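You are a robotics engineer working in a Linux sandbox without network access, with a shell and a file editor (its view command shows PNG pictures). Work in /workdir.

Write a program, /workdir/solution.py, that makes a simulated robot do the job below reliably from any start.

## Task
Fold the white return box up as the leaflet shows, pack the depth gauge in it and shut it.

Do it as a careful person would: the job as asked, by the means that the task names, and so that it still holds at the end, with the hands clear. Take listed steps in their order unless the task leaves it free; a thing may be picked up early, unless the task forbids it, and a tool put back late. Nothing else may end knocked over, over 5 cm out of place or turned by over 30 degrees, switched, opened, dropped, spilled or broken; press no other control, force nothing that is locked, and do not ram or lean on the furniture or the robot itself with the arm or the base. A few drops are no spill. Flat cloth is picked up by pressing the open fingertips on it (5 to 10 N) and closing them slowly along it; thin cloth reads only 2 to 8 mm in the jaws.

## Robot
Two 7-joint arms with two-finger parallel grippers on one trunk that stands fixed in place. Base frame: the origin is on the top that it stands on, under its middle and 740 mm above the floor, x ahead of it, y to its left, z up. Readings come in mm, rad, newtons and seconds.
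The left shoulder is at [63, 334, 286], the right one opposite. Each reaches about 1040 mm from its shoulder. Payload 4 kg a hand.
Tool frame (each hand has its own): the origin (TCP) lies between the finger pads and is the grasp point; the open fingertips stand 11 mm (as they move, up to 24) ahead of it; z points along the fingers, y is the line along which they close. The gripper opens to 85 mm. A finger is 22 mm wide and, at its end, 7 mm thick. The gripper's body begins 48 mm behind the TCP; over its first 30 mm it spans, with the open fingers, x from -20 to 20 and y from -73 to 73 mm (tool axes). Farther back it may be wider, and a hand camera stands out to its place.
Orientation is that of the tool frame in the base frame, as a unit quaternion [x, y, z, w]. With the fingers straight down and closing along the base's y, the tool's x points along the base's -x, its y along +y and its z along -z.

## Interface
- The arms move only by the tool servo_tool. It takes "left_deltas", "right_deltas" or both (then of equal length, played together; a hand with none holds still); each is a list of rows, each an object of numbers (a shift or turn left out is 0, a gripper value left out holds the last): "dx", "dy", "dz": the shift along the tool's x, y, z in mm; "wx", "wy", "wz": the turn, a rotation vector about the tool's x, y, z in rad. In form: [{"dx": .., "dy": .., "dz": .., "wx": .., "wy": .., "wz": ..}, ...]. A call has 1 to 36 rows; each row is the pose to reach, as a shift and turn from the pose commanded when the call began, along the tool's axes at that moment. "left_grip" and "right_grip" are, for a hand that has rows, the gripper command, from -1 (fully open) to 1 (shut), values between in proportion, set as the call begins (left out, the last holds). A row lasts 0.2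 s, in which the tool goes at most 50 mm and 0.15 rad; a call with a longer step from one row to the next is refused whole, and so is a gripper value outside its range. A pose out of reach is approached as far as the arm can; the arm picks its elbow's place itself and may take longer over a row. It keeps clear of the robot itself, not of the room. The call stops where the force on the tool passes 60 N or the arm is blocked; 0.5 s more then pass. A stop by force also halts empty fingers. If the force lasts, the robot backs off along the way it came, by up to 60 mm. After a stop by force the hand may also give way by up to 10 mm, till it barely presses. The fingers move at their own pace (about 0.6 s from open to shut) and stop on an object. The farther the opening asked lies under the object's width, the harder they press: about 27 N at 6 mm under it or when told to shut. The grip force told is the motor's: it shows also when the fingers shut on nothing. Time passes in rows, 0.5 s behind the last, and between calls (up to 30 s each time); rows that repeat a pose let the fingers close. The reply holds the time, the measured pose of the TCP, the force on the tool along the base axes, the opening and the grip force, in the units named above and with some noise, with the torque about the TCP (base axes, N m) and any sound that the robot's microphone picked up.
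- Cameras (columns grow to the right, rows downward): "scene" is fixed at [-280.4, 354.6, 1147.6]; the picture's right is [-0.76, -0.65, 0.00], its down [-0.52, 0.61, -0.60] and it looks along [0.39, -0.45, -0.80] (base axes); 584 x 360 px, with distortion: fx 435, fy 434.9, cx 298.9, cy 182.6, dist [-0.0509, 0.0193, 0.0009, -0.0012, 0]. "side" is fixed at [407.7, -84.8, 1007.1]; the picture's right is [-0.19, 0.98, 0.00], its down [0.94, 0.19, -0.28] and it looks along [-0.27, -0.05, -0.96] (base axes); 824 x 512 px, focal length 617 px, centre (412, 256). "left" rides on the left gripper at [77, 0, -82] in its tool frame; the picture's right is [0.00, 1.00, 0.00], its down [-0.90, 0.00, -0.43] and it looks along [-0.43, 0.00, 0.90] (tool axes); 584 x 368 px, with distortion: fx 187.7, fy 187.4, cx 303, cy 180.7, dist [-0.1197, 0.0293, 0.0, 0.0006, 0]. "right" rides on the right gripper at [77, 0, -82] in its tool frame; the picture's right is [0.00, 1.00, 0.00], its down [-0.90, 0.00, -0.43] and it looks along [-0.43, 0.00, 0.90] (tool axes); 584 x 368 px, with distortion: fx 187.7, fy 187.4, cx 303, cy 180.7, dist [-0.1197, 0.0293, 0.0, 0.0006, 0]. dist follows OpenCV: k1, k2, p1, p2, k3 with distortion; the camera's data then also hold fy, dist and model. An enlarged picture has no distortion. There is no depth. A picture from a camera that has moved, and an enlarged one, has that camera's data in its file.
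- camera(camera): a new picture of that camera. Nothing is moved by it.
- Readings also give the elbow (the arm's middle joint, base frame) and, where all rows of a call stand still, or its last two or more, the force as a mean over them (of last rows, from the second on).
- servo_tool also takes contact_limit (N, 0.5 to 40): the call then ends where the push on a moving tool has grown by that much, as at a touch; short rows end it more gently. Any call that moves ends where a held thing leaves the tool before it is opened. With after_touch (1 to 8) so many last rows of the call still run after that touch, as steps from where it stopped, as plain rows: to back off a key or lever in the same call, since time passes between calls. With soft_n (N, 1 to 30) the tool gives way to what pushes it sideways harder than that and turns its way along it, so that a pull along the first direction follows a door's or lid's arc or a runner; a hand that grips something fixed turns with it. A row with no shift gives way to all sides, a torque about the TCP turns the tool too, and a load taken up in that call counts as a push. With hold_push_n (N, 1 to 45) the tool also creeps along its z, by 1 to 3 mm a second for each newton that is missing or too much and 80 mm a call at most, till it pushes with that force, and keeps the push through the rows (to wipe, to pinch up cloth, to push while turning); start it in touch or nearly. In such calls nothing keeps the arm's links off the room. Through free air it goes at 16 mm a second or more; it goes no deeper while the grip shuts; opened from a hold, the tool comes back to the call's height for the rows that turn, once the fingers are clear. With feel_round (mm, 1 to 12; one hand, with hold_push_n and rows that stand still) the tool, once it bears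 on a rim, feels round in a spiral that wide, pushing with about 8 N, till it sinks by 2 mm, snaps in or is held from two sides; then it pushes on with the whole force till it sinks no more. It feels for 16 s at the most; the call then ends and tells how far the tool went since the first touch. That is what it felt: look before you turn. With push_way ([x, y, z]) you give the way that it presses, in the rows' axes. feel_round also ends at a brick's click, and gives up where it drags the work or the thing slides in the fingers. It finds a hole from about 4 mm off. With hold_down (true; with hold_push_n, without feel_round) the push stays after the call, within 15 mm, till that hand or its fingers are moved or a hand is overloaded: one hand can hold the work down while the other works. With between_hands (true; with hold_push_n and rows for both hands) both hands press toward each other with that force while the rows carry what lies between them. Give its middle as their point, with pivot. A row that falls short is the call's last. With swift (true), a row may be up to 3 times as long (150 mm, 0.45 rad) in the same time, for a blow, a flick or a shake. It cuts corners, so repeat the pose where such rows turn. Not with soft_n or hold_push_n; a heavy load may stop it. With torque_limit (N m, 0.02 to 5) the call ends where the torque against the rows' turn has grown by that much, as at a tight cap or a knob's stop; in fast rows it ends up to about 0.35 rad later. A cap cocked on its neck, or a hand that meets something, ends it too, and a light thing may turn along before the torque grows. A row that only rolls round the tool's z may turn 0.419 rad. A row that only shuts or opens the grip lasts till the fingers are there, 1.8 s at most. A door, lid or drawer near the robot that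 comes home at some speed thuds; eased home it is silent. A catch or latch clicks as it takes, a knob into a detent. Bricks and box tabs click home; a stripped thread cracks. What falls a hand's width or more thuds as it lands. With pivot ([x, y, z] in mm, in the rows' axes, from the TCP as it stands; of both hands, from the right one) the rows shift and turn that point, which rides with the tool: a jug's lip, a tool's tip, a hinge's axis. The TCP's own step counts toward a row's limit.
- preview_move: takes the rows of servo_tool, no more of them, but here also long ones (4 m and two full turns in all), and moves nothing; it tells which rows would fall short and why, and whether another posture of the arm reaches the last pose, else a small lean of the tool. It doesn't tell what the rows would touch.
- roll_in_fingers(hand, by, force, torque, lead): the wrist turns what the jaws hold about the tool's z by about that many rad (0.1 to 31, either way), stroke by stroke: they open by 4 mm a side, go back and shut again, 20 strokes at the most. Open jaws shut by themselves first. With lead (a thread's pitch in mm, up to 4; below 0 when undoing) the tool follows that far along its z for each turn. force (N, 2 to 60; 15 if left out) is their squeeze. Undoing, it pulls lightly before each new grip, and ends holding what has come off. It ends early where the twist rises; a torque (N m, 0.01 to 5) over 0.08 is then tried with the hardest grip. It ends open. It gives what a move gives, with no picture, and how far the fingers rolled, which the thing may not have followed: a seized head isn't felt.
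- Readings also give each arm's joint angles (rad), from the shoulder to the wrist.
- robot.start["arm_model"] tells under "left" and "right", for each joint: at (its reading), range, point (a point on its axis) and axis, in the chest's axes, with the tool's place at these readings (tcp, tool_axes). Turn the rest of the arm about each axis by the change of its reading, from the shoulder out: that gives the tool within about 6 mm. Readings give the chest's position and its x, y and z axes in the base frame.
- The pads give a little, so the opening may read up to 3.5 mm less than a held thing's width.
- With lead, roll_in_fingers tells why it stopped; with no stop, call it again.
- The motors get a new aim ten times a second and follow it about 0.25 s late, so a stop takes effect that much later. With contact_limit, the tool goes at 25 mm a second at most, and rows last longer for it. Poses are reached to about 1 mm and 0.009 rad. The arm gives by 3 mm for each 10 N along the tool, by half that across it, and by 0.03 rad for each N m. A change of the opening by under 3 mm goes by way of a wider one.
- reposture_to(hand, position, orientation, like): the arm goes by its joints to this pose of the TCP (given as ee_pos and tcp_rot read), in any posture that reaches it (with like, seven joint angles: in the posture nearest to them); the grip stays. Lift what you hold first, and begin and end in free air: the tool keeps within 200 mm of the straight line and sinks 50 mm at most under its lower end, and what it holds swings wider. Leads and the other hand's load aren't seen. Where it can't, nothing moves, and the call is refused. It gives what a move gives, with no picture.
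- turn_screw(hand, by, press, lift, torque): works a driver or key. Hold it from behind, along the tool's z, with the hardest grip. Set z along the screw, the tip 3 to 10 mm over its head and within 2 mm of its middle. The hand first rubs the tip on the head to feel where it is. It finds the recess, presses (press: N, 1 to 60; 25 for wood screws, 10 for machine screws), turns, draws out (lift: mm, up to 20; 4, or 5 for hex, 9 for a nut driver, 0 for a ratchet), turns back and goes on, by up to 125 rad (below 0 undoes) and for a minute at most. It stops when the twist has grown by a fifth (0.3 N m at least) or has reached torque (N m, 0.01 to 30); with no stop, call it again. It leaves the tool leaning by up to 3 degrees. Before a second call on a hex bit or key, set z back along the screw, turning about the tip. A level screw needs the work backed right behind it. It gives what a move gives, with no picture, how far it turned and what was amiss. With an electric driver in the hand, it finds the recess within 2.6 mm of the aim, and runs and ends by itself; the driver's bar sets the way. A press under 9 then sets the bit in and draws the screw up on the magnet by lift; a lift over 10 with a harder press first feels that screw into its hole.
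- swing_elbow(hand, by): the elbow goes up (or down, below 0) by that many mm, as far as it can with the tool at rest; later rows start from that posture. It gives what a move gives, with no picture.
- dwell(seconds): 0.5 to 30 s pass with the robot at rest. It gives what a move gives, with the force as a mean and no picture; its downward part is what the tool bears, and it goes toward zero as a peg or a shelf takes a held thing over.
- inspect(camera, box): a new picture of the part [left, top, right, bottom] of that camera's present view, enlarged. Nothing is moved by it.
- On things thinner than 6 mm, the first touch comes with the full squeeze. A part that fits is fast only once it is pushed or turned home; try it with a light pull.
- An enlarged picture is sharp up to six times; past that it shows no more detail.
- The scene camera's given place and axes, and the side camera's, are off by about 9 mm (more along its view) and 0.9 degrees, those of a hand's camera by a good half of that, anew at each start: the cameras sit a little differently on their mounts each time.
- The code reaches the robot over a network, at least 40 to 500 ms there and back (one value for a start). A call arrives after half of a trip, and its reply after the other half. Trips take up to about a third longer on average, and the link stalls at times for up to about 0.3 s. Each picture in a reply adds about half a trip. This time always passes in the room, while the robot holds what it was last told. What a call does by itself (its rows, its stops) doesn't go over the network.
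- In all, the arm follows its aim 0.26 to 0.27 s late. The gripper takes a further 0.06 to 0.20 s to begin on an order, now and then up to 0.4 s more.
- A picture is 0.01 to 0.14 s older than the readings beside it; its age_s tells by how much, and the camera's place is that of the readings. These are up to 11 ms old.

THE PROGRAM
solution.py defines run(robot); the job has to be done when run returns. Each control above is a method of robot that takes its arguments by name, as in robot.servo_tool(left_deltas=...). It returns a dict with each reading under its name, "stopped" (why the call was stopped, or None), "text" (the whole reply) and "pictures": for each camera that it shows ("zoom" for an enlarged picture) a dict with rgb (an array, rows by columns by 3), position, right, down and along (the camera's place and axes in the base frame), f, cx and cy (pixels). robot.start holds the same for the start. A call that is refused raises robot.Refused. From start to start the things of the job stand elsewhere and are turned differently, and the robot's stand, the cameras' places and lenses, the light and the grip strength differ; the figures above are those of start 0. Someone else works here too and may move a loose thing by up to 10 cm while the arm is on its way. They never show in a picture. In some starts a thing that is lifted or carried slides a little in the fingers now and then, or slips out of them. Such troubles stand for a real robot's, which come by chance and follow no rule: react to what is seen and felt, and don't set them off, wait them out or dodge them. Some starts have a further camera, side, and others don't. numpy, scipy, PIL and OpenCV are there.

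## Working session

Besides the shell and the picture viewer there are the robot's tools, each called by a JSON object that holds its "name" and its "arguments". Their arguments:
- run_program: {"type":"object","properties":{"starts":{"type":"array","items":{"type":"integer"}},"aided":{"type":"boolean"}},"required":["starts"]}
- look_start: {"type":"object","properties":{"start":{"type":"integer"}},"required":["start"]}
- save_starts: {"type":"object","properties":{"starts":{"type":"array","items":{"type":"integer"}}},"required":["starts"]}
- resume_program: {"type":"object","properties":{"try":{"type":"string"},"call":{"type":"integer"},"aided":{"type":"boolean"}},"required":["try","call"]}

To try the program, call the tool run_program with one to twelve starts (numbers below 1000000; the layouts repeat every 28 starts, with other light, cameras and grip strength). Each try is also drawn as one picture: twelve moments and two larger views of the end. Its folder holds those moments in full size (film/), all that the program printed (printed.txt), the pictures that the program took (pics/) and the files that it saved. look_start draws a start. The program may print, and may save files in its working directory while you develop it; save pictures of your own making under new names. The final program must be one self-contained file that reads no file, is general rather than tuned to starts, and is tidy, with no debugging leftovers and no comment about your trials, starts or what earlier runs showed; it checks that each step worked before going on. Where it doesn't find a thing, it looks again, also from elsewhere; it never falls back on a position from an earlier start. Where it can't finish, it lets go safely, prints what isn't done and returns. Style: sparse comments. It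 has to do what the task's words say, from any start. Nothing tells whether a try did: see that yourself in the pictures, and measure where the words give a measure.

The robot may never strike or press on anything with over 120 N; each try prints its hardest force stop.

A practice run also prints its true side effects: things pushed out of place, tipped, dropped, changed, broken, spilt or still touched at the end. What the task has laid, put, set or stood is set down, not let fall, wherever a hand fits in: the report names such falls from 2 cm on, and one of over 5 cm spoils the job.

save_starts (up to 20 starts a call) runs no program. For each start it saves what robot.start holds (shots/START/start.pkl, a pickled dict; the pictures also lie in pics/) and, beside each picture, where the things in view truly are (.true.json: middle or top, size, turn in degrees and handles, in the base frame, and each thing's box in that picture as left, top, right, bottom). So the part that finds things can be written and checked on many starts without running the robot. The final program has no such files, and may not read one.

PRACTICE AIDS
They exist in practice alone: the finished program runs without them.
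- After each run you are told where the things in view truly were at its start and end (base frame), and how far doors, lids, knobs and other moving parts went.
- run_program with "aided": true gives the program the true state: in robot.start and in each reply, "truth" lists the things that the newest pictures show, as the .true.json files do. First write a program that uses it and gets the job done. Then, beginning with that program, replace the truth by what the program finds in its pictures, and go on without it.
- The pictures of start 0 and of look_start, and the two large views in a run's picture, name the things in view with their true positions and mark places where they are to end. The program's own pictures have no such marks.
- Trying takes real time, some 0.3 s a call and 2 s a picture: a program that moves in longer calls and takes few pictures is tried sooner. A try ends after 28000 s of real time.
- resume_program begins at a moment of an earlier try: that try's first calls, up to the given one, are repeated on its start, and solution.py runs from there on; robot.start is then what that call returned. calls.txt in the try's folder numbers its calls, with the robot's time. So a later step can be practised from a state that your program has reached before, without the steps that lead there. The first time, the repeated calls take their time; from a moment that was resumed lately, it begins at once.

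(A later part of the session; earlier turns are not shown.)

```bash
cd /workdir; cat src/f_job.py src/z_debug.py
```

```text
# ---------------------------------------------------------------- the job

class Job:
    def __init__(self, robot):
        self.robot, self.arms = robot, Arms(robot)
        self.eyes = Eyes(self.arms)
        self.card = self.eyes.card
        self.place = self.gauge = self.planner = self.views = None
        self.folds, self.packed, self.calibrated = {}, False, False

    # ---- moving in the box frame

    def at(self, pose):
        return place_pose(self.place, pose)

    def local(self, h):
        return box_pose(self.place, self.arms.aim[h])

    def angle(self, hinge):
        return self.folds.get(hinge, 0)

    def rim(self):
        return self.card.outline(self.place, self.folds)

    def push(self, h):
        return rot_z(self.place[2]).T @ self.arms.force(h)

    def sunk(self, h, pose):
        return self.local(h)[0] - pose[0]

    def go(self, h, poses, opening=None, **options):
        self.arms.move({h: [self.at(p) for p in poses]}, grip=None if opening is None else {h: opening}, **options)

    def lower(self, h, pose):
        """Come down on the pose from above, slowly at the end."""
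        start, near = self.local(h), raised(pose, 30)
        self.go(h, [above(pose, max(start[0][2], near[0][2])), near])
        self.go(h, [pose], step=8, hold=2)
        self.arms.settle(h)

    def press(self, h, pose, force):
        self.lower(h, raised(pose, 9))
        self.go(h, [raised(pose, -6)], step=4, hold=2)
        push = self.push(h)
        if push[2] < 2:
            raise Setback('the hand found nothing to press on')
        self.go(h, [(raised(pose, -6)[0] + 0.35 * (push - vec(0, 0, force)), pose[1])], step=4, hold=2)

    def travel(self, goals, grip=None, then=None):
        arms = self.arms
        arms.opening.update(grip or {})
        for attempt in range(3):
            try:
                for leg in self.planner.routes(goals, then or {}):
                    arms.move(leg, hold=2)
                    arms.settle(*leg)
                    for h in leg:
                        arms.lift_elbow(h)
                return
            except Setback:
                if all(norm(arms.aim[h][0] - p) + 100 * norm(rot_log(arms.aim[h][1].T @ R)) < 25 for h, (p, R) in goals.items()):
                    return
                if attempt:
                    self.home()
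                for h in HANDS:
                    arms.lift_elbow(h)
        raise Setback('the hands could not get there')

    def home(self):
        """Bring both arms up to their plain postures."""
        arms = self.arms
        for z, reach in ((315, 900), (380, 480)):
            ups = {}
            for h, (p, R) in arms.aim.items():
                S = arms.shoulder[h]
                ups[h] = [(vec(*(S + (p - S) * min(1, reach / norm((p - S)[:2])))[:2], max(z, p[2])), R)]
            with suppress(Setback):
                arms.move(ups)
        for h in 2 * sorted(HANDS, key=lambda h: -OUTWARD[h] * arms.aim[h][0][1]):
            spot = vec(410, 220 * OUTWARD[h], 390)
            with suppress(Setback):
                if norm(arms.aim[h][0] - spot) > 10:
                    arms.straighten(h, (spot, tool(0)))

    def rise(self):
        """Low hands go up together, so that they cannot hook on each other."""
        for _ in range(3):
            low = {h: pose for h, pose in self.arms.aim.items() if pose[0][2] < HOVER - 30}
            if not low:
                return
            lift = HOVER - min(p[2] for p, _ in low.values())
            with suppress(Setback):
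                self.arms.move({h: [raised(pose, lift)] for h, pose in low.items()}, step=30, hold=2)
                self.arms.settle(*low)

    # ---- looking

    def survey(self):
        """Raise the hands, then find the table, the blank and the gauge."""
        arms, views = self.arms, []
        self.home()
        for x, heading in ((410, 0), (290, -90), (350, 70), (330, -40)):
            arms.move({h: arms.swing(h, arms.aim[h], (vec(x, 220 * k, 390), tool(heading * k)), 8) for h, k in OUTWARD.items()}, hold=2)
            arms.settle(*HANDS)
            views += [self.eyes.look(h) for h in HANDS]
            if len(views) < 4:
                continue
            everything = views + [self.eyes.look('scene')]
            place, score = self.eyes.search(views, vec(350, 0, 0), {}, 450, range(0, 360, 5), cell=6)
            self.gauge, likeness = find_gauge(everything, (300, 0), 760, 4, range(0, 360, 12))
            if score > 0.3 and likeness > 0.65:
                self.place = self.eyes.refine(views, place, {}, learn=True).place
                covered = np.r_[self.card.shadow(self.place, {}), ground(self.gauge, (48, 48), 8).reshape(-1, 3)]
                self.planner = Planner(arms, self.card, Table(everything, covered, arms.feet))
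                return
        raise GiveUp('the blank and the gauge were not both found')

    def viewpoints(self, h, target, z=HOVER):
        """Poses above the target with room for the hand, in the order of their roll."""
        out = bearing(target[:2] - self.arms.shoulder[h][:2])
        poses = [(vec(*target[:2], z), tool(out + roll)) for roll in range(-140, 141, 20)]
        return [p for p in poses if self.planner.room(h, p) > 5]

    def calibrate(self):
        """Views of the flat blank with the wrists rolled far round tell how the cameras sit on the hands."""
        views = []
        for h in HANDS:
            poses = self.viewpoints(h, self.at((vec(0, 30, 0), np.eye(3)))[0])
            for k in sorted({0, len(poses) // 2, len(poses) - 1}) if poses else ():
                self.travel({h: poses[k]}, {h: 85})
                views.append(self.eyes.look(h))
        if self.eyes.bare(views, self.place, self.folds) < 0.06:
            self.place = self.eyes.refine(views, self.place, self.folds, learn=True).place
            self.calibrated = True

    def sight(self, usual, half, turns):
        """Fit the box to new pictures from both hands, if it shows clearly in them."""
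        self.views = [self.eyes.look(h) for h in HANDS]
        fit = self.eyes.locate(self.views, self.place, self.folds, usual, half, turns)
        clear = fit.count >= 40 and fit.share > 0.18 and self.eyes.bare(self.views, fit.place, fit.folds) < 0.1
        if clear:
            self.place, self.folds = fit.place, fit.folds
        return clear

    def glance(self):
        """Follow small shifts of the box while the hands are at it."""
        if not self.sight({}, 40, range(-15, 16, 3)) and self.eyes.bare(self.views, self.place, self.folds) > 0.15:
            raise Setback('the box is not where it was')

    def look(self, usual=None):
        """Find the box and the gauge again, and measure the hinges whose usual angles are given."""
        nearer = sorted(HANDS, key=lambda h: norm(self.arms.shoulder[h][:2] - self.place[:2]))
        for retry in range(5):
            poses = self.viewpoints(nearer[retry % 2], self.place, 300) if retry > 1 else []
            if poses:
                self.travel({nearer[retry % 2]: poses[len(poses) * (retry - 1) // 4]})
            if self.sight(usual or {}, *((250, range(-180, 180, 4)) if retry else (130, range(-42, 43, 3)))):
                break
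        else:
            raise GiveUp('the box was lost from sight')
        if not self.packed:
            self.spot_gauge(self.views, 180)

    # ---- the gauge

    def gauge_near(self, points, gap):
        return not self.packed and norm(points[..., :2] - self.gauge[:2]).min() < 53 + gap

    def spot_gauge(self, views, half):
        gauge, likeness = find_gauge(views, self.gauge, half, 3 if half < 250 else 4, range(0, 360, 10))
        if likeness > 0.7:
            self.gauge = gauge
        return likeness > 0.7

    def pick_gauge(self, h, place, lean):
        """Come down over the gauge in stages, looking at each, and grip it by its long sides; gives the grasp's place."""
        arms = self.arms
        for z, half in ((HOVER, 200), (110, 80)):
            arms.move({h: [gauge_pose(place, z, lean)]}, hold=2)
            arms.settle(h)
            view, before = self.eyes.look(h), self.gauge
            rough, likeness = find_gauge([view], before, half, 3, range(0, 360, 10))
            if likeness < 0.6:
                self.rise()
                self.seek_gauge()
                raise Setback('the gauge was not where it had been')
            self.gauge = find_gauge([view], rough, 76, 1, rough[2] + np.arange(-8, 9, 2))[0]
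            shift = vec(*(self.gauge - before)[:2], wrap(self.gauge[2] - before[2]))
            if norm(shift[:2]) > 30 or abs(shift[2]) > 20:
                raise Setback('the gauge has been moved')
            place = place + shift
        grasp = gauge_pose(place, GRASP_Z, lean)
        arms.move({h: [raised(grasp, 30)]}, step=15, hold=1)
        arms.move({h: [grasp]}, step=5, hold=1, contact_limit=8)
        arms.move({h: [grasp]}, grip={h: 42}, hold=4)
        return place

    def carry_gauge(self, ends, boxed=False):
        """Take the gauge to one of the ends; where that fails, it is set down at the last clear spot on the way."""
        arms, box = self.arms, self.place
        h, lean, track = self.planner.carry(self.gauge, self.rim(), ends)
        pose = lambda row, z=None: gauge_pose(row, z or row[3], lean)
        self.travel({h: pose(track[0], HOVER)}, {h: 80}, then={h: [*map(pose, track), pose(track[-1], HOVER)]})
        track[0, :3] = self.pick_gauge(h, track[0, :3], lean)
        twist = self.gauge[2] - track[0, 2]
        clear = [k for k, row in enumerate(track[:-1]) if not k or row[3] == CARRY_Z and self.planner.table.inside(row) > 50]
        stops = sorted({*clear[::10], clear[-1], len(track) - 1})

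        def bear(poses, step):
            if not self.holds_gauge(h):
                raise Setback('the gauge is not in the fingers')
            try:
                arms.move({h: poses}, step=step, turn=.1, hold=2, laden=True)
            finally:
                self.gauge = vec(*arms.aim[h][0][:2], twist + bearing(arms.aim[h][1][:, 0]))

        back, rest_z = [], GRASP_Z
        try:
            bear([pose(track[0])], 10)
            for a, b in zip(stops, stops[1:]):
                back = track[a:b + 1]
                if boxed and b == stops[-1]:
                    self.glance()
                    end = self.at(box_pose(box, pose(track[b])))[0]
                    track[a:, :3] += np.linspace(0, 3, b + 1 - a).clip(0, 1)[:, None] * vec(*(end - track[b, :3])[:2], wrap(self.place[2] - box[2]))
                bear([*map(pose, track[a + 1:b + 1])], 25)
            back, rest_z = [], GRASP_Z + CARD * boxed
        finally:
            with suppress(Setback):
                if len(back):
                    back = back[norm(back[:, :2] - self.gauge[:2]).argmin()::-1]
                    bear([*map(pose, back)], 25)
            self.set_down(h, rest_z + abs(lean) / 7)

    def holds_gauge(self, h):
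        return abs(self.arms.gap(h) - GAUGE[1]) < 6

    def set_down(self, h, z):
        """Open the hand, having lowered what it still holds until that touches."""
        arms = self.arms
        if self.holds_gauge(h):
            with suppress(Setback):
                arms.move({h: [raised(arms.aim[h], z - arms.aim[h][0][2])]}, step=4, hold=1, contact_limit=8)
        arms.move({h: [arms.aim[h]]}, grip={h: 66}, hold=3)
        self.rise()

    def seek_gauge(self):
        for h, shift in itertools.product(HANDS, (0, 1, 2)):
            poses = self.viewpoints(h, self.gauge + (self.place - self.gauge) * shift / 2, 300)
            if poses:
                self.travel({h: poses[len(poses) * (shift + 1) // 4]}, {h: 85})
                if self.spot_gauge([self.eyes.look(h)], 500):
                    return
        raise GiveUp('the gauge was lost from sight')

    # ---- the box

    def slide(self, places):
        """Move the box one straight stretch along these places."""
        h, handle, line = self.planner.hop(self.place, self.folds, places)
        opening = 36 if walls(self.folds) else 85
        before, change, swept = self.place, line[-1] - line[0], [place_pose(p, handle) for p in line]
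        self.travel({h: above(self.at(handle), HOVER)}, {h: opening}, then={h: swept + [above(swept[-1], HOVER)]})
        self.look()
        if norm(self.place - before) > 20 or self.gauge_near(place_points(line, self.card.outline(vec(0, 0, 0), self.folds)), 0):
            return
        try:
            if walls(self.folds):
                self.lower(h, handle)
                self.go(h, [handle], 0, hold=3)
            else:
                self.press(h, handle, 18)
            held, line = self.local(h), self.place + np.linspace(0, 1, 16)[:, None] * change
            self.arms.move({h: [place_pose(p, held) for p in line[1:]]}, step=16, turn=.1, hold=2)
            self.place = line[-1]
        finally:
            self.arms.move({h: [self.arms.aim[h]]}, grip={h: opening}, hold=2)
            self.rise()
        self.look()

    def arrange(self, steps):
        """Get the box to where both hands can do the first step, with the gauge out of the way."""
        step, goal, hops = steps[0], None, 0
        for _ in range(16):
            if goal is None:
                step.adapt(self)
            room, choice = self.planner.step_room(self.place[None], step)
            h, stance = step.choices[choice[0]]
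            there = goal is not None and norm(wrap(self.planner.grid[goal] - self.place) * (1, 1, 3)) < 8
            stay = room[0] > (12 if hops else 4) or there or hops > 3 and room[0] > 0 or not step.movable
            if stay:
                places = self.place[None]
            else:
                goal = goal or self.planner.goal(self.place, steps)
                places = np.r_[[self.place], self.planner.box_course(self.place, self.folds, goal)]
            needed = np.r_[self.card.outline(vec(0, 0, 0), self.folds), [p for p, _ in stance.work + stance.hold]]
            if not (stay and isinstance(step, Pack)) and self.gauge_near(place_points(places, needed), 25):
                self.carry_gauge(self.planner.parking(self.gauge, places))
                self.look()
                goal = None if isinstance(step, Pack) else goal
            elif not stay:
                self.slide(places[1:])
                hops += 1
            elif not self.calibrated and not any(self.folds.values()):
                self.calibrate()
                self.look()
            else:
                return h, stance
        raise Setback('the box could not be brought to a good place')

    def prepare(self, steps):
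        """Bring the hands over the box and hold it down; gives the working hand and its way to work."""
        step = steps[0]
        h, stance = self.arrange(steps)
        g = OTHER[h]
        if stance.hold:
            before = self.place
            self.travel({h: above(self.at(stance.work[0]), HOVER), g: above(self.at(stance.hold[0]), HOVER)}, {h: step.opening, g: 0})
            self.look()
            if norm(wrap(self.place - before)) > 12:
                raise Setback('the box has been moved')
        if step.force:
            self.press(g, stance.hold[0], step.force)
            self.glance()
        return h, stance.way

    def reorder(self, steps):
        """Of a left step and its right twin, take first the one that suits the box's place."""
        if len(steps) > 1 and steps[0].name.replace('left', 'right') == steps[1].name:
            left, right = (self.planner.step_room(self.place[None], step)[0][0] for step in steps[:2])
            if left < min(right, 12):
                before, steps[:2] = steps[0].before, steps[1::-1]
                chain(steps, before)

    def do(self, steps):
        step = steps[0]
        for _ in range(6):
            begun = False
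            try:
                h, way = self.prepare(steps)
                begun = True
                step.act(self, h, way)
            except Setback as why:
                print(f'{step.name}: {why}')
            self.let_go()
            if begun:
                self.folds.update({hinge: step.before.get(hinge, 0) for hinge in step.usual})
            self.look(step.usual if begun else None)
            if begun and step.done(self):
                return
        raise GiveUp(f'{step.name} did not work')

    def let_go(self):
        for h in HANDS:
            if 2 < self.arms.gap(h) < 30:
                self.arms.move({h: [self.arms.aim[h]]}, grip={h: 36}, hold=3)
        self.rise()


def run(robot):
    job, steps = Job(robot), leaflet()
    try:
        job.survey()
        while steps:
            job.reorder(steps)
            job.do(steps)
            steps.pop(0)
        print('The box is folded, packed and shut.')
    except (GiveUp, Setback, robot.Refused) as why:
        job.let_go()
        print(f'Stopped: {why}. Not done: {", ".join(step.name for step in steps)}.')


# ---- development only
import time, pickle, traceback
np.set_printoptions(precision=1, suppress=True, linewidth=220)
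NAMES = {'front wall': 'front', 'wall top': 'top', 'inner wall': 'inner', 'back wall': 'back', 'lid flap': 'flap', 'left lid wing': 'left wing', 'right lid wing': 'right wing'}
TRUTH, LOG, COUNT, MOVES, CALL0 = {}, [], [0], [], 0
short = lambda n: ''.join(w[0] for w in n.split()) if ' ' in n else n[:3]
STEPS = leaflet()
I = lambda v: ','.join('%.0f' % x for x in v)
def _wrap(cls, name):
    def deco(f):
        old = getattr(cls, name); setattr(cls, name, lambda self, *a, **k: f(old, self, *a, **k))
    return deco
@_wrap(Arms, 'note')
def _(old, self, r):
    t = r.get('truth')
    for x in (t['things'] if isinstance(t, dict) else t or []):
        n = x['name'].replace('white return box', '').strip(); TRUTH[NAMES.get(n, n)] = dict(x, t=self.state['time'])
    MOVES.append(dict({k: v for k, v in r.items() if k not in ('pictures', 'truth', 'text')}, by=[f.name for f in traceback.extract_stack()[:-1] if f.name not in ('_', '<lambda>', 'move', 'go')][-4:]))
    if r.get('heard'): print('   heard', r['heard'])
    if r.get('stopped'): print('   stop', r['stopped'][11:90].split('; the comm')[0], *[I(vec(*r[h + '_contact_force'])) for h in HANDS], *MOVES[-1]['by'][-2:])
    if 'out of reach' in r.get('text', ''): print('   REACH', [l[:260] for l in r['text'].split('\n') if 'out of reach' in l])
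    return old(self, r)
@_wrap(Eyes, 'look')
def _(old, self, h):
    v = old(self, h); COUNT[0] += 1; v.index = COUNT[0]; return v
def true_state():
    if '' not in TRUTH: return None, {}
    return vec(*TRUTH['']['centre'][:2], TRUTH['']['yaw']), {k: v['now'] for k, v in TRUTH.items() if 'now' in v}
@_wrap(Job, 'sight')
def _(old, self, usual, half, turns):
    before = self.place.copy(), dict(self.folds); near = half < 100
    ok = old(self, usual, half, turns); tp, tf = true_state(); views = self.views
    LOG.append(dict(views=[(v.index, v.hand) for v in views], before=before, usual=usual, half=half, turns=turns, near=near, ok=ok, place=self.place, folds=dict(self.folds), truth=(tp, tf), gauge=TRUTH.get('depth gauge'),
                    mount=dict(self.eyes.mount), certainty=self.eyes.certainty, brown=dict(self.eyes.brown), time=self.arms.state['time'], poses={h: self.arms.pose(h) for h in HANDS}, gaps={h: self.arms.gap(h) for h in HANDS}))
    pickle.dump(LOG, open('log.pkl', 'wb')); pickle.dump(MOVES, open('moves.pkl', 'wb'))
    if tp is None:
        if usual or not ok: print('  L%d' % (len(LOG) - 1), '' if ok else 'FAILED', *['%s %.0f' % (short(n), self.angle(n)) for n in usual if usual[n] > 0])
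        return ok
    e = wrap(self.place - tp); bad = ['%s %.0f/%.0f' % (short(n), self.angle(n), a) for n, a in tf.items() if abs(self.angle(n) - a) > 14 or usual.get(n, 0) > 0]
    if usual or not ok or abs(e).max() > 2.2 or bad: print('  L%d%s' % (len(LOG) - 1, 'n' * near), '' if ok else 'FAILED', e if abs(e).max() > 1.5 else '', *bad, 'tilt %d' % TRUTH['']['tilt'] if TRUTH['']['tilt'] else '')
    if CHEAT:
        self.folds.update({n: a for n, a in tf.items() if abs(self.angle(n) - a) > 6})
        if abs(e).max() > 2.5: self.place = tp
        return True
    return ok
@_wrap(Job, 'arrange')
def _(old, self, steps):
    h, st = old(self, steps); r, k = self.planner.step_room(self.place[None], steps[0])
    print('%d %s t%.0f %s %s%d r%.0f' % (len(STEPS) - len(steps), steps[0].name.upper().replace('CREASE OF THE ', ''), self.arms.state['time'], I(self.place), h[0], k[0], r[0])); return h, st
@_wrap(Job, 'slide')
def _(old, self, course):
    a = self.place; old(self, course); SLID.append(1); print('  >', I(self.place), 'off', I(wrap(self.place - HOP[0][-1])) if norm(wrap(self.place - HOP[0][-1])) > 6 else '')
    if len(SLID) > 32: raise GiveUp('dev abort')
SLID, HOP = [], [0]
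@_wrap(Planner, 'hop')
def _(old, self, *a):
    r = old(self, *a); HOP[0] = r[2]; return r
@_wrap(Job, 'carry_gauge')
def _(old, self, e, **k):
    a = self.gauge; old(self, e, **k); print('  gauge', I(a), '->', I(self.gauge))
@_wrap(Job, 'calibrate')
def _(old, self):
    old(self)
    if not self.calibrated: print('  not calibrated')
@_wrap(Job, 'prepare')
def _(old, self, steps):
    TRIES.append(steps[0].name)
    if TRIES.count(steps[0].name) > 4 or len(TRIES) - len(set(TRIES)) > 8 or self.arms.state['time'] > 2000: raise GiveUp('dev abort')
    return old(self, steps)
TRIES = []
@_wrap(Arms, 'lift_elbow')
def _(old, self, h):
    d = lambda: norm(self.balls(h, *self.pose(h))[0][12] - self.state[h + '_elbow'])
    a, t = d(), self.state['time']; old(self, h)
    if d() > 45: print('   elbow', h[0], '%.0f -> %.0f %.1fs' % (a, d(), self.state['time'] - t))
    ELB.append((a, d(), self.state['time'] - t))
ELB = []
@_wrap(Job, 'do')
def _(old, self, steps):
    pickle.dump(dict(LOG[-1] if LOG else {}, table=self.planner.table.__dict__, gauge_place=self.gauge, call=CALL0 + len(MOVES), place=self.place, folds=self.folds, start={k: self.robot.start[k] for k in ('arm_model', 'chest position')}), open('state_%02d.pkl' % (len(STEPS) - len(steps)), 'wb'))
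    old(self, steps)
ORIGIN = [None]
@_wrap(Job, 'go')
def _(old, self, h, *a, **k):
    try: old(self, h, *a, **k)
    finally:
        if TRUTH and TRIES and TRIES[-1] in ('wings', 'flap and lid', 'inner wall') and traceback.extract_stack()[-3].name in ('act', 'tuck'):
            self.arms.note(self.robot.camera(camera='scene')); COUNT[0] += 1
            tp, tf = true_state(); out = []
            for g in HANDS:
                p, R = box_pose(tp, self.arms.pose(g)); out.append('%s %s o%.0f F %s' % (g[0], I(p + R[:, 2] * finger_reach(self.arms.gap(g))), self.arms.gap(g), I(self.push(g))))
            print(TRIES[-1][:5], len(TRIES), 'p%d' % COUNT[0], *out, '|', I(box_pose(self.place, (tp * vec(1, 1, 0), np.eye(3)))[0][:2]), I([wrap(tp[2] - self.place[2])]), *['%s %.0f' % (short(n), tf[n]) for n in (('front', 'top', 'inner', 'left front ear', 'right front ear') if TRIES[-1] == 'inner wall' else ('back', 'lid', 'flap', 'left wing', 'right wing')) + ('left side', 'right side')], file=open('probe.txt', 'a'))
_run = run
def run(robot):
    t = time.time()
    try: _run(robot)
    except Exception: print(traceback.format_exc()[-900:])
    pickle.dump(MOVES, open('moves.pkl', 'wb'))
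    e = np.array([x for x in ELB if x[2] > 0] or [(0, 0, 0)]); print('real %.0f cpu %.0f elbows %d' % (time.time() - t, time.process_time(), len(e)), e.mean(0))
CHEAT = True
```

```bash
cd /workdir; cat runs/072_start10/printed.txt | cut -c1-200; sed -n 100,130p runs/072_start10/calls.txt | cut -c1-160; ls runs/073_start10; head -5 runs/073_start10/calls.txt | cut -c1-200
```

```text
   stop row 6 (left hand): the force on the tool changed by as much as was asked; the c 0,-0,3 -0,-0,-0 carry_gauge pick_gauge
right side: stopped in row 6 (left hand): the force on the tool changed by as much as was asked; the commanded pose now lies on the row's line, as far along as the tool got
  gauge 259,177,310 -> 300,450,360
   stop row 3 (left hand): the held thing left the tool -0,-1,0 1,-1,1 slide rise
  > 300,-27,30 off -20,-27,30
0 RIGHT SIDE t204 300,-26,29 l2 r24
  L7   rs 81/81 
1 LEFT SIDE t251 299,-27,29 l2 r25
   elbow l 65 -> 47 1.3s
  L10   ls 79/79 
2 RIGHT EARS t324 301,-28,29 l2 r23
  L13   rfe 82/81 rbe 82/82 
3 LEFT EARS t387 300,-28,29 r3 r4
  L16   lfe 81/83 lbe 83/82 
4 TOP t433 300,-29,29 r5 r19
  L19   top 78/76 
5 FRONT WALL t500 301,-26,29 r5 r20
  L22   top 67/67 fro 44/43 
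6 INNER WALL t551 301,-25,29 r8 r7
   stop row 5 (right hand): the held thing left the tool 0,2,4 -1,1,2 do act
   heard click, click
  L25   inn 96/97 top 82/82 fro 89/89 
7 RIGHT WING t620 300,-24,29 l1 r17
  L28   rw 62/65 
   elbow r 67 -> 48 1.4s
  > 300,-20,-10 off 
8 LEFT WING t716 300,-20,-10 r4 r18
  L33   lw 8/11 
8 LEFT WING t773 302,-20,-9 r4 r18
  L36   lw 52/56 
9 FLAP t820 305,-19,-9 l0 r30
  L39  [-1.7  0.3 -0.1] fla 69/69 
10 LID OFF THE TABLE t876 304,-19,-9 l3 r23
  L42   bac 24/23 
11 BACK WALL t927 305,-18,-10 l1 r30
   elbow r 71 -> 61 1.4s
  L45   bac 46/46 lid 14/14 
12 DEPTH GAUGE t976 305,-18,-10 l0 r30
  gauge 297,444,10 -> 304,-23,-10
13 WINGS t1038 304,-18,-10 l0 r12
  L50   bac 89/90 lw 85/84 rw 85/84 lid 53/52 
14 FLAP AND LID t1096 293,-30,-1 l1 r30
  L53   bac 93/91 lid 88/92 fla 60/88 
The box is folded, packed and shut.
real 2412 cpu 188 elbows 12 [79.9 36.6  1.7]
100 289.3 s servo_tool
101 291.5 s servo_tool
102 293.1 s servo_tool
103 293.4 s camera
104 293.9 s camera
105 296.5 s servo_tool
106 298.5 s servo_tool
107 301.1 s servo_tool
108 302.7 s servo_tool
109 304.1 s servo_tool
110 305.5 s servo_tool
111 308.5 s servo_tool
112 310.6 s servo_tool
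113 317.8 s servo_tool
114 321.0 s servo_tool
115 323.6 s servo_tool
116 323.9 s camera
117 324.4 s camera
118 334.4 s servo_tool
119 342.4 s servo_tool
120 350.4 s servo_tool
121 350.6 s camera
122 351.1 s camera
123 354.3 s servo_tool
124 356.3 s servo_tool
125 358.3 s servo_tool
126 359.7 s servo_tool
127 360.0 s camera
128 360.4 s camera
129 363.0 s servo_tool
130 365.0 s servo_tool
calls.txt
film
film.png
log.pkl
moves.pkl
pics
printed.txt
solution.py
state_07.pkl
state_08.pkl
state_09.pkl
state_10.pkl
state_11.pkl
1 1.0 s servo_tool
2 2.4 s servo_tool
3 11.3 s reposture_to
4 20.2 s reposture_to
5 22.9 s servo_tool
```

View /workdir/runs/073_start10/film.png

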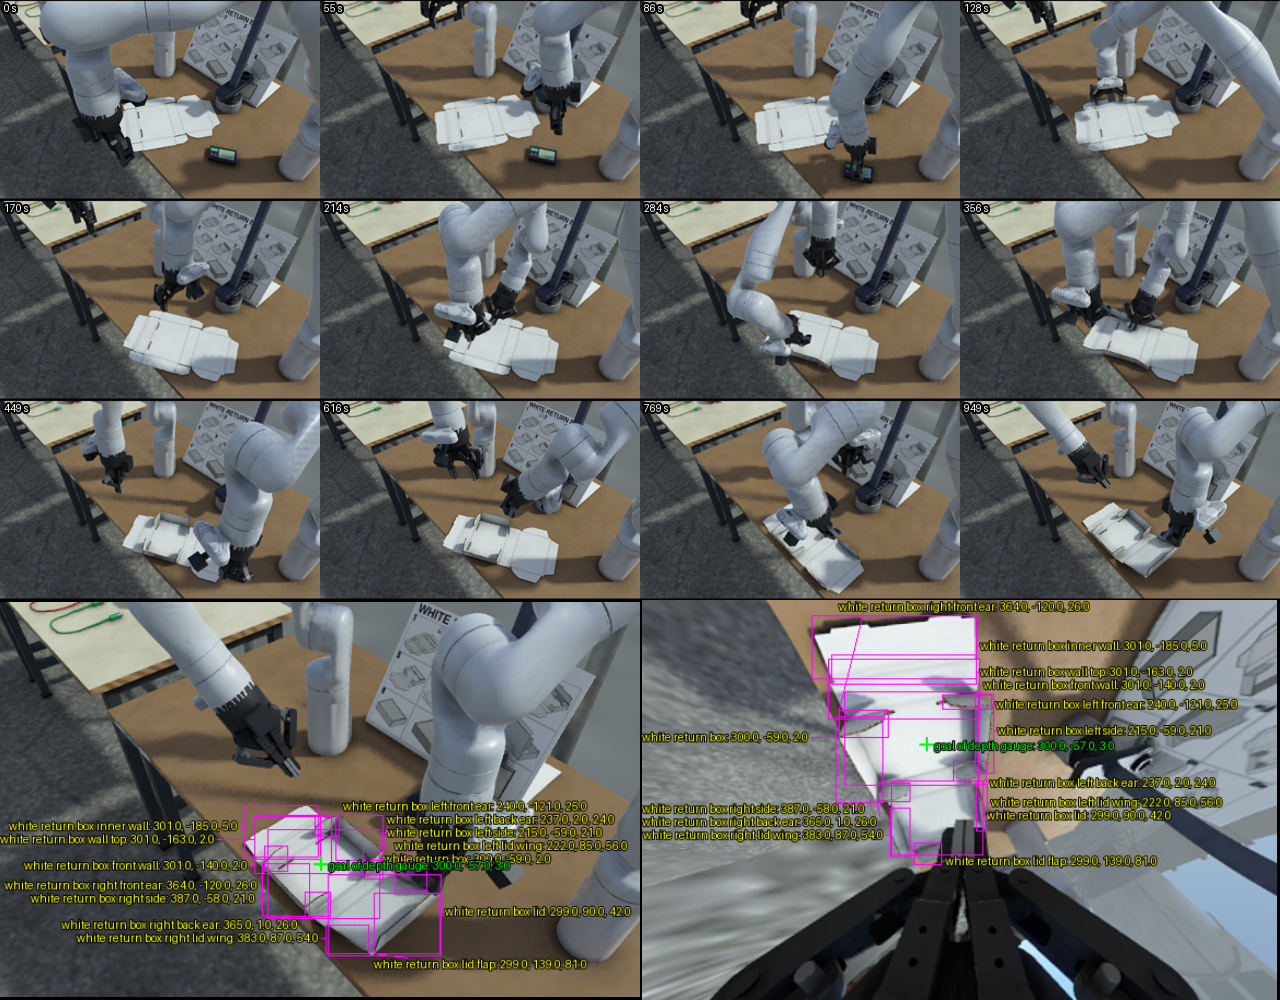

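```bash
cd /workdir; grep -v '^inner' runs/072_start10/probe.txt | cut -c1-220; echo; grep -v '^inner' runs/072_start6/probe.txt | cut -c1-220 | head -50
```

```text
wings 16 p130 l -40,72,131 o85 F -1,1,1 r 82,23,42 o0 F 3,1,10 | 1,-0 0 bac 77 lid 20 fla 69 lw 56 rw 65 ls 88 rs 88
wings 16 p131 l -53,53,116 o85 F 0,1,2 r 84,22,40 o0 F 2,-1,7 | -1,-3 2 bac 85 lid 24 fla 69 lw 56 rw 59 ls 88 rs 88
wings 16 p132 l -50,58,116 o85 F -1,2,1 r 87,22,39 o0 F 2,-2,8 | -3,-6 4 bac 84 lid 24 fla 69 lw 56 rw 75 ls 88 rs 88
wings 16 p133 l -58,37,105 o85 F -0,2,2 r 87,21,39 o0 F 2,-2,9 | -3,-7 5 bac 89 lid 23 fla 69 lw 56 rw 79 ls 88 rs 88
wings 16 p134 l -33,34,106 o85 F -4,0,2 r 89,22,39 o0 F 3,-1,7 | -3,-7 5 bac 89 lid 25 fla 69 lw 96 rw 82 ls 88 rs 88
wings 16 p135 l -36,19,91 o85 F -4,2,1 r 87,22,39 o0 F 2,-1,8 | -2,-7 5 bac 91 lid 38 fla 69 lw 97 rw 89 ls 88 rs 88
wings 16 p136 l -35,10,78 o85 F -4,-0,3 r 87,22,39 o0 F 2,-1,8 | -2,-7 5 bac 91 lid 50 fla 69 lw 98 rw 94 ls 88 rs 88
wings 16 p137 l -40,16,83 o86 F -0,1,3 r 87,23,39 o0 F 1,-1,8 | -2,-8 5 bac 91 lid 57 fla 69 lw 85 rw 94 ls 88 rs 88
wings 16 p138 l -34,22,82 o85 F -1,0,2 r 130,18,61 o0 F 0,0,1 | -8,-13 8 bac 91 lid 56 fla 69 lw 85 rw 85 ls 88 rs 88
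wings 16 p139 l -32,36,99 o85 F 1,-1,0 r 130,18,61 o0 F 0,1,0 | -8,-13 8 bac 90 lid 52 fla 69 lw 84 rw 84 ls 88 rs 88
flap  17 p144 l 1,-1,72 o0 F -0,0,3 r 0,-74,197 o0 F -0,-0,0 | -0,1 0 bac 91 lid 65 fla 69 lw 86 rw 86 ls 88 rs 88
flap  17 p147 l 1,-1,71 o0 F 0,1,2 r -1,-56,60 o0 F -0,-2,-0 | -1,1 0 bac 90 lid 66 fla 105 lw 86 rw 86 ls 88 rs 88
flap  17 p148 l 1,-6,61 o0 F -0,1,3 r -2,-106,73 o0 F 0,-0,-0 | -1,1 0 bac 91 lid 76 fla 97 lw 86 rw 86 ls 88 rs 88
flap  17 p149 l 1,-7,56 o0 F -0,0,3 r -2,-106,73 o0 F -0,-0,0 | -1,1 0 bac 91 lid 81 fla 96 lw 86 rw 86 ls 88 rs 88
flap  17 p150 l 1,-7,45 o0 F 0,3,6 r -2,-105,73 o0 F 0,0,0 | -1,0 0 bac 91 lid 92 fla 89 lw 87 rw 87 ls 89 rs 89
flap  17 p151 l 1,-6,58 o0 F -1,0,-1 r -2,-105,73 o0 F -1,-0,1 | -1,0 0 bac 91 lid 92 fla 88 lw 87 rw 87 ls 89 rs 89

wings 15 p143 l 38,72,131 o85 F 0,0,-0 r -83,20,41 o0 F -2,0,9 | 0,2 -1 bac 77 lid 20 fla 62 lw 68 rw 60 ls 89 rs 89
wings 15 p144 l 56,47,116 o85 F -0,1,0 r -83,20,40 o0 F -2,0,9 | 0,2 -1 bac 88 lid 23 fla 62 lw 68 rw 60 ls 89 rs 89
wings 15 p145 l 55,49,116 o85 F 1,1,1 r -85,20,40 o0 F -3,-0,10 | 1,-0 -2 bac 87 lid 23 fla 62 lw 83 rw 60 ls 89 rs 89
wings 15 p146 l 60,29,106 o85 F 1,1,1 r -85,20,40 o0 F -1,1,9 | 3,-2 -3 bac 90 lid 25 fla 62 lw 87 rw 60 ls 89 rs 89
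wings 15 p147 l 36,27,105 o85 F 3,0,1 r -86,19,39 o0 F -3,1,9 | 3,-2 -3 bac 90 lid 27 fla 62 lw 88 rw 95 ls 89 rs 89
wings 15 p148 l 36,15,92 o85 F 4,2,2 r -85,21,39 o0 F -2,1,9 | 2,-3 -3 bac 91 lid 39 fla 62 lw 95 rw 99 ls 89 rs 89
wings 15 p149 l 35,6,78 o86 F 2,-0,2 r -85,20,39 o0 F -2,-0,9 | 2,-3 -3 bac 91 lid 51 fla 62 lw 99 rw 98 ls 89 rs 89
wings 15 p150 l 41,10,83 o85 F -2,1,2 r -85,19,39 o0 F -1,0,8 | 2,-3 -4 bac 91 lid 58 fla 62 lw 101 rw 86 ls 89 rs 89
wings 15 p151 l 35,18,82 o85 F 0,0,0 r -129,12,62 o0 F -0,0,-0 | 7,-8 -8 bac 91 lid 58 fla 62 lw 86 rw 86 ls 89 rs 89
wings 15 p152 l 34,32,99 o85 F -0,0,0 r -128,16,62 o0 F -1,-0,0 | 6,-9 -7 bac 90 lid 52 fla 62 lw 85 rw 85 ls 89 rs 89
flap  16 p157 l 1,-0,73 o0 F -1,1,3 r 1,-74,194 o0 F -0,0,0 | -1,-1 0 bac 91 lid 64 fla 62 lw 86 rw 86 ls 89 rs 89
flap  16 p160 l 0,1,72 o0 F -0,3,2 r 0,-56,61 o0 F 0,-4,0 | 0,2 0 bac 90 lid 65 fla 102 lw 86 rw 86 ls 89 rs 89
flap  16 p161 l -0,-6,63 o0 F 1,2,4 r 0,-106,73 o0 F 0,-0,0 | -1,2 0 bac 91 lid 74 fla 94 lw 86 rw 86 ls 89 rs 89
flap  16 p162 l -0,-5,63 o0 F 2,4,10 r 1,-105,73 o0 F 0,-0,0 | -1,0 0 bac 91 lid 74 fla 94 lw 86 rw 86 ls 89 rs 89
flap  16 p163 l -0,-6,63 o0 F 3,7,23 r 3,-102,73 o0 F 0,0,-0 | -3,-3 0 bac 91 lid 74 fla 94 lw 86 rw 86 ls 89 rs 89
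flap  16 p164 l -0,-4,63 o0 F -1,-1,5 r 3,-102,73 o0 F 0,1,0 | -3,-3 0 bac 88 lid 77 fla 90 lw 86 rw 86 ls 89 rs 89
flap  17 p169 l 1,-4,63 o0 F 0,0,0 r 1,-74,195 o0 F -0,-0,-0 | -0,1 -0 bac 88 lid 77 fla 90 lw 86 rw 86 ls 89 rs 89
flap  17 p172 l 0,-6,64 o0 F 0,2,2 r -0,-60,51 o0 F -1,-2,-0 | -1,4 -0 bac 87 lid 78 fla 89 lw 86 rw 86 ls 89 rs 89
flap  17 p173 l 1,-6,63 o0 F -1,2,5 r 1,-107,73 o0 F 0,-0,0 | -1,4 -0 bac 87 lid 78 fla 89 lw 86 rw 86 ls 89 rs 89
flap  17 p174 l 1,-6,64 o0 F 1,4,9 r 1,-105,73 o0 F -0,0,0 | -1,1 -0 bac 87 lid 78 fla 89 lw 86 rw 86 ls 89 rs 89
flap  17 p175 l 0,-9,64 o0 F 4,7,23 r 1,-104,73 o0 F -0,0,0 | -1,-0 -0 bac 91 lid 74 fla 94 lw 86 rw 86 ls 89 rs 89
flap  17 p176 l -0,-6,64 o0 F -1,1,5 r 1,-104,73 o0 F 1,-0,-0 | -1,-0 -0 bac 87 lid 78 fla 89 lw 86 rw 86 ls 89 rs 89
flap  18 p181 l 1,-4,63 o0 F 0,1,2 r 1,-75,195 o0 F 0,0,0 | 0,1 -0 bac 87 lid 78 fla 89 lw 86 rw 86 ls 89 rs 89
flap  18 p184 l 1,-3,63 o0 F 0,3,2 r 1,-60,51 o0 F -0,-3,-1 | -1,2 -0 bac 86 lid 78 fla 89 lw 86 rw 86 ls 89 rs 89
flap  18 p185 l -0,-5,63 o0 F 0,3,4 r 1,-106,72 o0 F -0,0,-0 | -0,1 -0 bac 86 lid 78 fla 88 lw 86 rw 86 ls 89 rs 89
flap  18 p186 l 0,-5,63 o0 F 2,5,10 r 1,-104,72 o0 F 0,0,-0 | -1,0 -0 bac 87 lid 78 fla 89 lw 86 rw 86 ls 89 rs 89
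flap  18 p187 l 0,-8,63 o0 F 4,6,24 r 2,-102,72 o0 F 0,-0,0 | -2,-2 -0 bac 91 lid 74 fla 94 lw 86 rw 86 ls 89 rs 89
flap  18 p188 l 0,-5,63 o0 F -1,1,6 r 2,-102,72 o0 F -0,-0,-0 | -2,-2 -0 bac 86 lid 80 fla 87 lw 86 rw 86 ls 89 rs 89
flap  19 p193 l 1,-3,63 o0 F -0,0,1 r 1,-77,195 o0 F 0,-0,-0 | -0,1 -1 bac 85 lid 80 fla 87 lw 86 rw 86 ls 89 rs 89
flap  19 p196 l -1,-3,63 o0 F 0,1,1 r 1,-60,51 o0 F -1,-3,1 | -0,2 -0 bac 85 lid 80 fla 86 lw 86 rw 86 ls 89 rs 89
flap  19 p197 l 0,-5,63 o0 F -0,2,4 r 1,-106,73 o0 F 0,-0,-0 | -0,1 -0 bac 85 lid 80 fla 86 lw 86 rw 86 ls 89 rs 89
flap  19 p198 l 0,-5,63 o0 F 2,5,10 r -1,-104,73 o0 F -0,0,0 | -1,-0 1 bac 85 lid 80 fla 86 lw 86 rw 86 ls 89 rs 89
flap  19 p199 l -0,-6,63 o0 F 4,7,24 r 0,-101,73 o0 F 0,0,-0 | -2,-3 1 bac 87 lid 78 fla 88 lw 86 rw 86 ls 89 rs 89
flap  19 p200 l -0,-5,63 o0 F -1,-2,5 r 0,-102,73 o0 F -0,-0,0 | -2,-3 1 bac 85 lid 80 fla 86 lw 86 rw 86 ls 89 rs 89
```

```bash
cd /workdir; diff src_bak3/e_steps.py src/e_steps.py | head -170
```

```text
201c201
<     def __init__(self):
---
>     def __init__(self, holders):
203,204c203
<         super().__init__('back wall', {'back': (46, 36), 'lid': (14, -10)},
<                          [Stance(work, hold) for hold in holds((0, -66, 41), -90, 33, (0, 20, -20))])
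---
>         super().__init__('back wall', {'back': (46, 36), 'lid': (14, -10)}, [Stance(work, hold) for hold in holders])
241,242c240,241
<     """One wing slides in along the leaning finger that holds the box; the hand that lowers the lid tucks the other."""
<     force = 13
---
>     """The left wing, creased square, goes in by itself; the hand that lowers the lid tucks the right one."""
>     force = 20
245,251c244,246
<     def __init__(self):
<         stances = [Stance([behind_lid(40 * sx, 55, 85, 10), self.block(sx, 86, 34, 27, 102), self.block(sx, 88, 58, 27, 76),
<                            self.block(sx, 88, 70, -3, 88)], [self.horn(sx, 38), self.horn(sx, 19)], sx) for sx in SIDES]
<         super().__init__('wings', {'back': (86, 72), 'lid': (54, 38), 'left wing': (85, 0), 'right wing': (85, 0)}, stances)
< 
<     def horn(self, sx, lean):
<         return tip_at((-82 * sx, 22, 40.5), tool(90 + 90 * sx, (-sx * lean, 0)), (3, 0, 24))
---
>     def __init__(self, holders):
>         work = [behind_lid(40, 55, 85, 10), self.block(34, 27, 102), self.block(58, 27, 76), self.block(68, -3, 88)]
>         super().__init__('wings', {'back': (86, 72), 'lid': (54, 38), 'right wing': (85, 0)}, [Stance(work, hold) for hold in holders])
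253c248
<     def block(self, sx, back, lid, depth, x):
---
>     def block(self, lid, depth, x):
255,257c250,252
<         low = lid_point(sx * x, 80, depth - 1.5, back, lid)
<         high = lid_point(sx * (x - np.sqrt(85 ** 2 - depth ** 2)), 80, -1.5, back, lid)
<         y = unit(low - high) * sx
---
>         low = lid_point(x, 80, depth - 1.5, 88, lid)
>         high = lid_point(x - np.sqrt(85 ** 2 - depth ** 2), 80, -1.5, 88, lid)
>         y = unit(low - high)
261,271c256,262
<     def act(self, job, h, sx):
<         g, rise = OTHER[h], lid_rise(job)
<         block = lambda *where: self.block(sx, *where)
<         job.lower(h, behind_lid(40 * sx, rise - 3, 85, 10))
<         job.go(h, [behind_lid(40 * sx, t, 85) for t in np.linspace(rise, 90, 8)], step=10)
<         job.go(h, [block(83, 30, 0, 100)], step=6, hold=2)
<         sunk = job.sunk(g, self.horn(sx, 38))
<         horn = lambda lean: (self.horn(sx, lean)[0] + sunk, self.horn(sx, lean)[1])
<         job.go(g, [horn(lean) for lean in (33, 28, 23, 19)], turn=.05, hold=2)
<         job.go(h, [block(86, 34, 0, 102), block(86, 34, 27, 102)], step=5, hold=1)
<         job.go(h, [block(86, 34, 27, 76)], step=3, hold=2)
---
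>     def act(self, job, h, way):
>         rise = lid_rise(job)
>         job.lower(h, behind_lid(40, rise - 3, 85, 10))
>         job.go(h, [behind_lid(40, t, 85) for t in np.linspace(rise, 90, 8)], step=10)
>         job.go(h, [self.block(25, 0, 104), self.block(32, 0, 104)], step=6, hold=2)
>         job.go(h, [self.block(32, 27, 104)], step=5, hold=1)
>         job.go(h, [self.block(32, 27, 76)], step=3, hold=2)
273c264
<             job.go(h, [block(88, t, 27, 76) for t in lids], step=4, hold=2)
---
>             job.go(h, [self.block(t, 27, 76) for t in lids], step=4, hold=2)
276,279c267,269
<         job.go(h, [block(88, 58, 27, 88), block(88, 58, -3, 88), block(88, 64, -3, 88)], step=4, hold=1)
<         out = raised(self.horn(sx, 19), 5)
<         job.go(g, [out, (out[0] + vec(-40 * sx, 0, 15), out[1])], step=5, hold=1)
<         job.go(h, [block(88, 68, -3, 88), block(88, 50, -8, 88)], step=4, hold=1)
---
>         job.go(h, [self.block(58, 27, 88), self.block(58, -3, 88)], step=4, hold=1)
>         job.go(h, [self.block(64, -3, 88), self.block(68, -3, 88)], step=4, hold=3)
>         job.go(h, [self.block(50, -8, 88)], step=4, hold=1)
283,284c273,274
<         seen = lambda wing, angle: job.eyes.support(job.views, job.place, {**job.folds, wing: angle}, [wing])
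<         tucked = super().done(job) and all(seen(f'{side} wing', 60) < seen(f'{side} wing', 85) + 3 for side in HANDS)
---
>         seen = lambda angle: job.eyes.support(job.views, job.place, {**job.folds, 'right wing': angle}, ['right wing'])
>         tucked = super().done(job) and seen(60) < seen(85) + 3
286c276
<             job.folds.update({f'{side} {part}': 86 for side in HANDS for part in ('wing', 'back ear')})
---
>             job.folds.update({f'{side} {part}': 87 for side in HANDS for part in ('wing', 'back ear')})
291c281
<     """One finger lowers the lid while the other bends the flap in behind the front wall; then the lid is pressed home."""
---
>     """One finger bends the flap in and stands on the front wall to guide it; the other presses the lid home."""
297c287
<             R = tool(-90, (sway, -30))
---
>             R = tool(-90, (sway, -20))
299c289
<                                   [self.on_flap(R, 87, 23, 70, 14), self.on_flap(R, 87, 12, 105)], R))
---
>                                   [self.on_flap(R, 87, 23, 70, 14), self.guide(R, -46, 46)], R))
305a296,298
>     def guide(self, R, y, z):
>         return tip_at((0, y, z), R, (-11, 0, 24))
> 
309c302
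<         return tip_at(hinge + min(19, (hinge[2] - 56) / s) * vec(0, -c, -s) + (1.5 + gap) * vec(0, -s, c), R, (-11, 0, 24))
---
>         return self.guide(R, *(hinge + min(23, (hinge[2] - 51) / s) * vec(0, -c, -s) + (1.5 + gap) * vec(0, -s, c))[1:])
320,325c313,316
<         back = max(job.angle('back'), 89)
<         job.go(g, [self.on_flap(R, back, tilt, b) for b in np.linspace(bend, 113, 5)], step=3, hold=1)
<         stages = list(zip(np.linspace(tilt, 12, 7)[1:], (113, 113, 113, 113, 111, 105)))
<         job.arms.move({h: [job.at(self.on_lid(back, t)) for t, _ in stages],
<                        g: [job.at(self.on_flap(R, back, *stage)) for stage in stages]}, hold=3)
<         job.go(g, [raised(self.on_flap(R, back, 12, 103, gap), gap / 2) for gap in (10, 45)], step=6, hold=2)
---
>         job.go(g, [self.on_flap(R, job.angle('back'), tilt, b) for b in np.linspace(bend, 95, 4)] + [self.guide(R, -45, 53)], step=3, hold=2)
>         job.go(g, [self.guide(R, -45, 43)], step=3, hold=2)
>         job.go(h, [self.on_lid(88, t) for t in np.linspace(tilt, 11, 4)], step=2, hold=3)
>         job.go(g, [self.guide(R, -47, 50), self.guide(R, -60, 56), self.guide(R, -95, 75)], step=6, hold=2)
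332c323
<         if job.push(h)[2] > 13:
---
>         if job.push(h)[2] > 9:
334c325,326
<         job.go(h, [self.on_lid(91, 0), self.on_lid(91, -5)], step=2, hold=10)
---
>         job.go(h, [self.on_lid(91, 0)], step=2, hold=3)
>         job.go(h, [self.on_lid(91, -5)], step=2, hold=10)
350c342
<     front_holds = holds((0, 42, CARD), 90, 24)
---
>     front_holds, wall_holds = holds((0, 42, CARD), 90, 24), holds((0, -65, 41), -90, 28, (0, 20, -20))
357c349
<     steps += [Fold(f'crease of the {side} wing', {f'{side} wing': (61, 50)}, (sx * WING_X, 150), 90 - 90 * sx, WING, 120,
---
>     steps += [Fold(f'crease of the {side} wing', {f'{side} wing': angles}, (sx * WING_X, 150), 90 - 90 * sx, WING, bend,
359c351
<               for sx, side in SIDES.items()]
---
>               for (sx, side), angles, bend in zip(SIDES.items(), ((91, 82), (58, 42)), (172, 116))]
362c354
<               LiftLid(), RaiseBack(), Pack(), TuckWings(), TuckFlap()]
---
>               LiftLid(), RaiseBack(wall_holds), Pack(), TuckWings(wall_holds), TuckFlap()]
```

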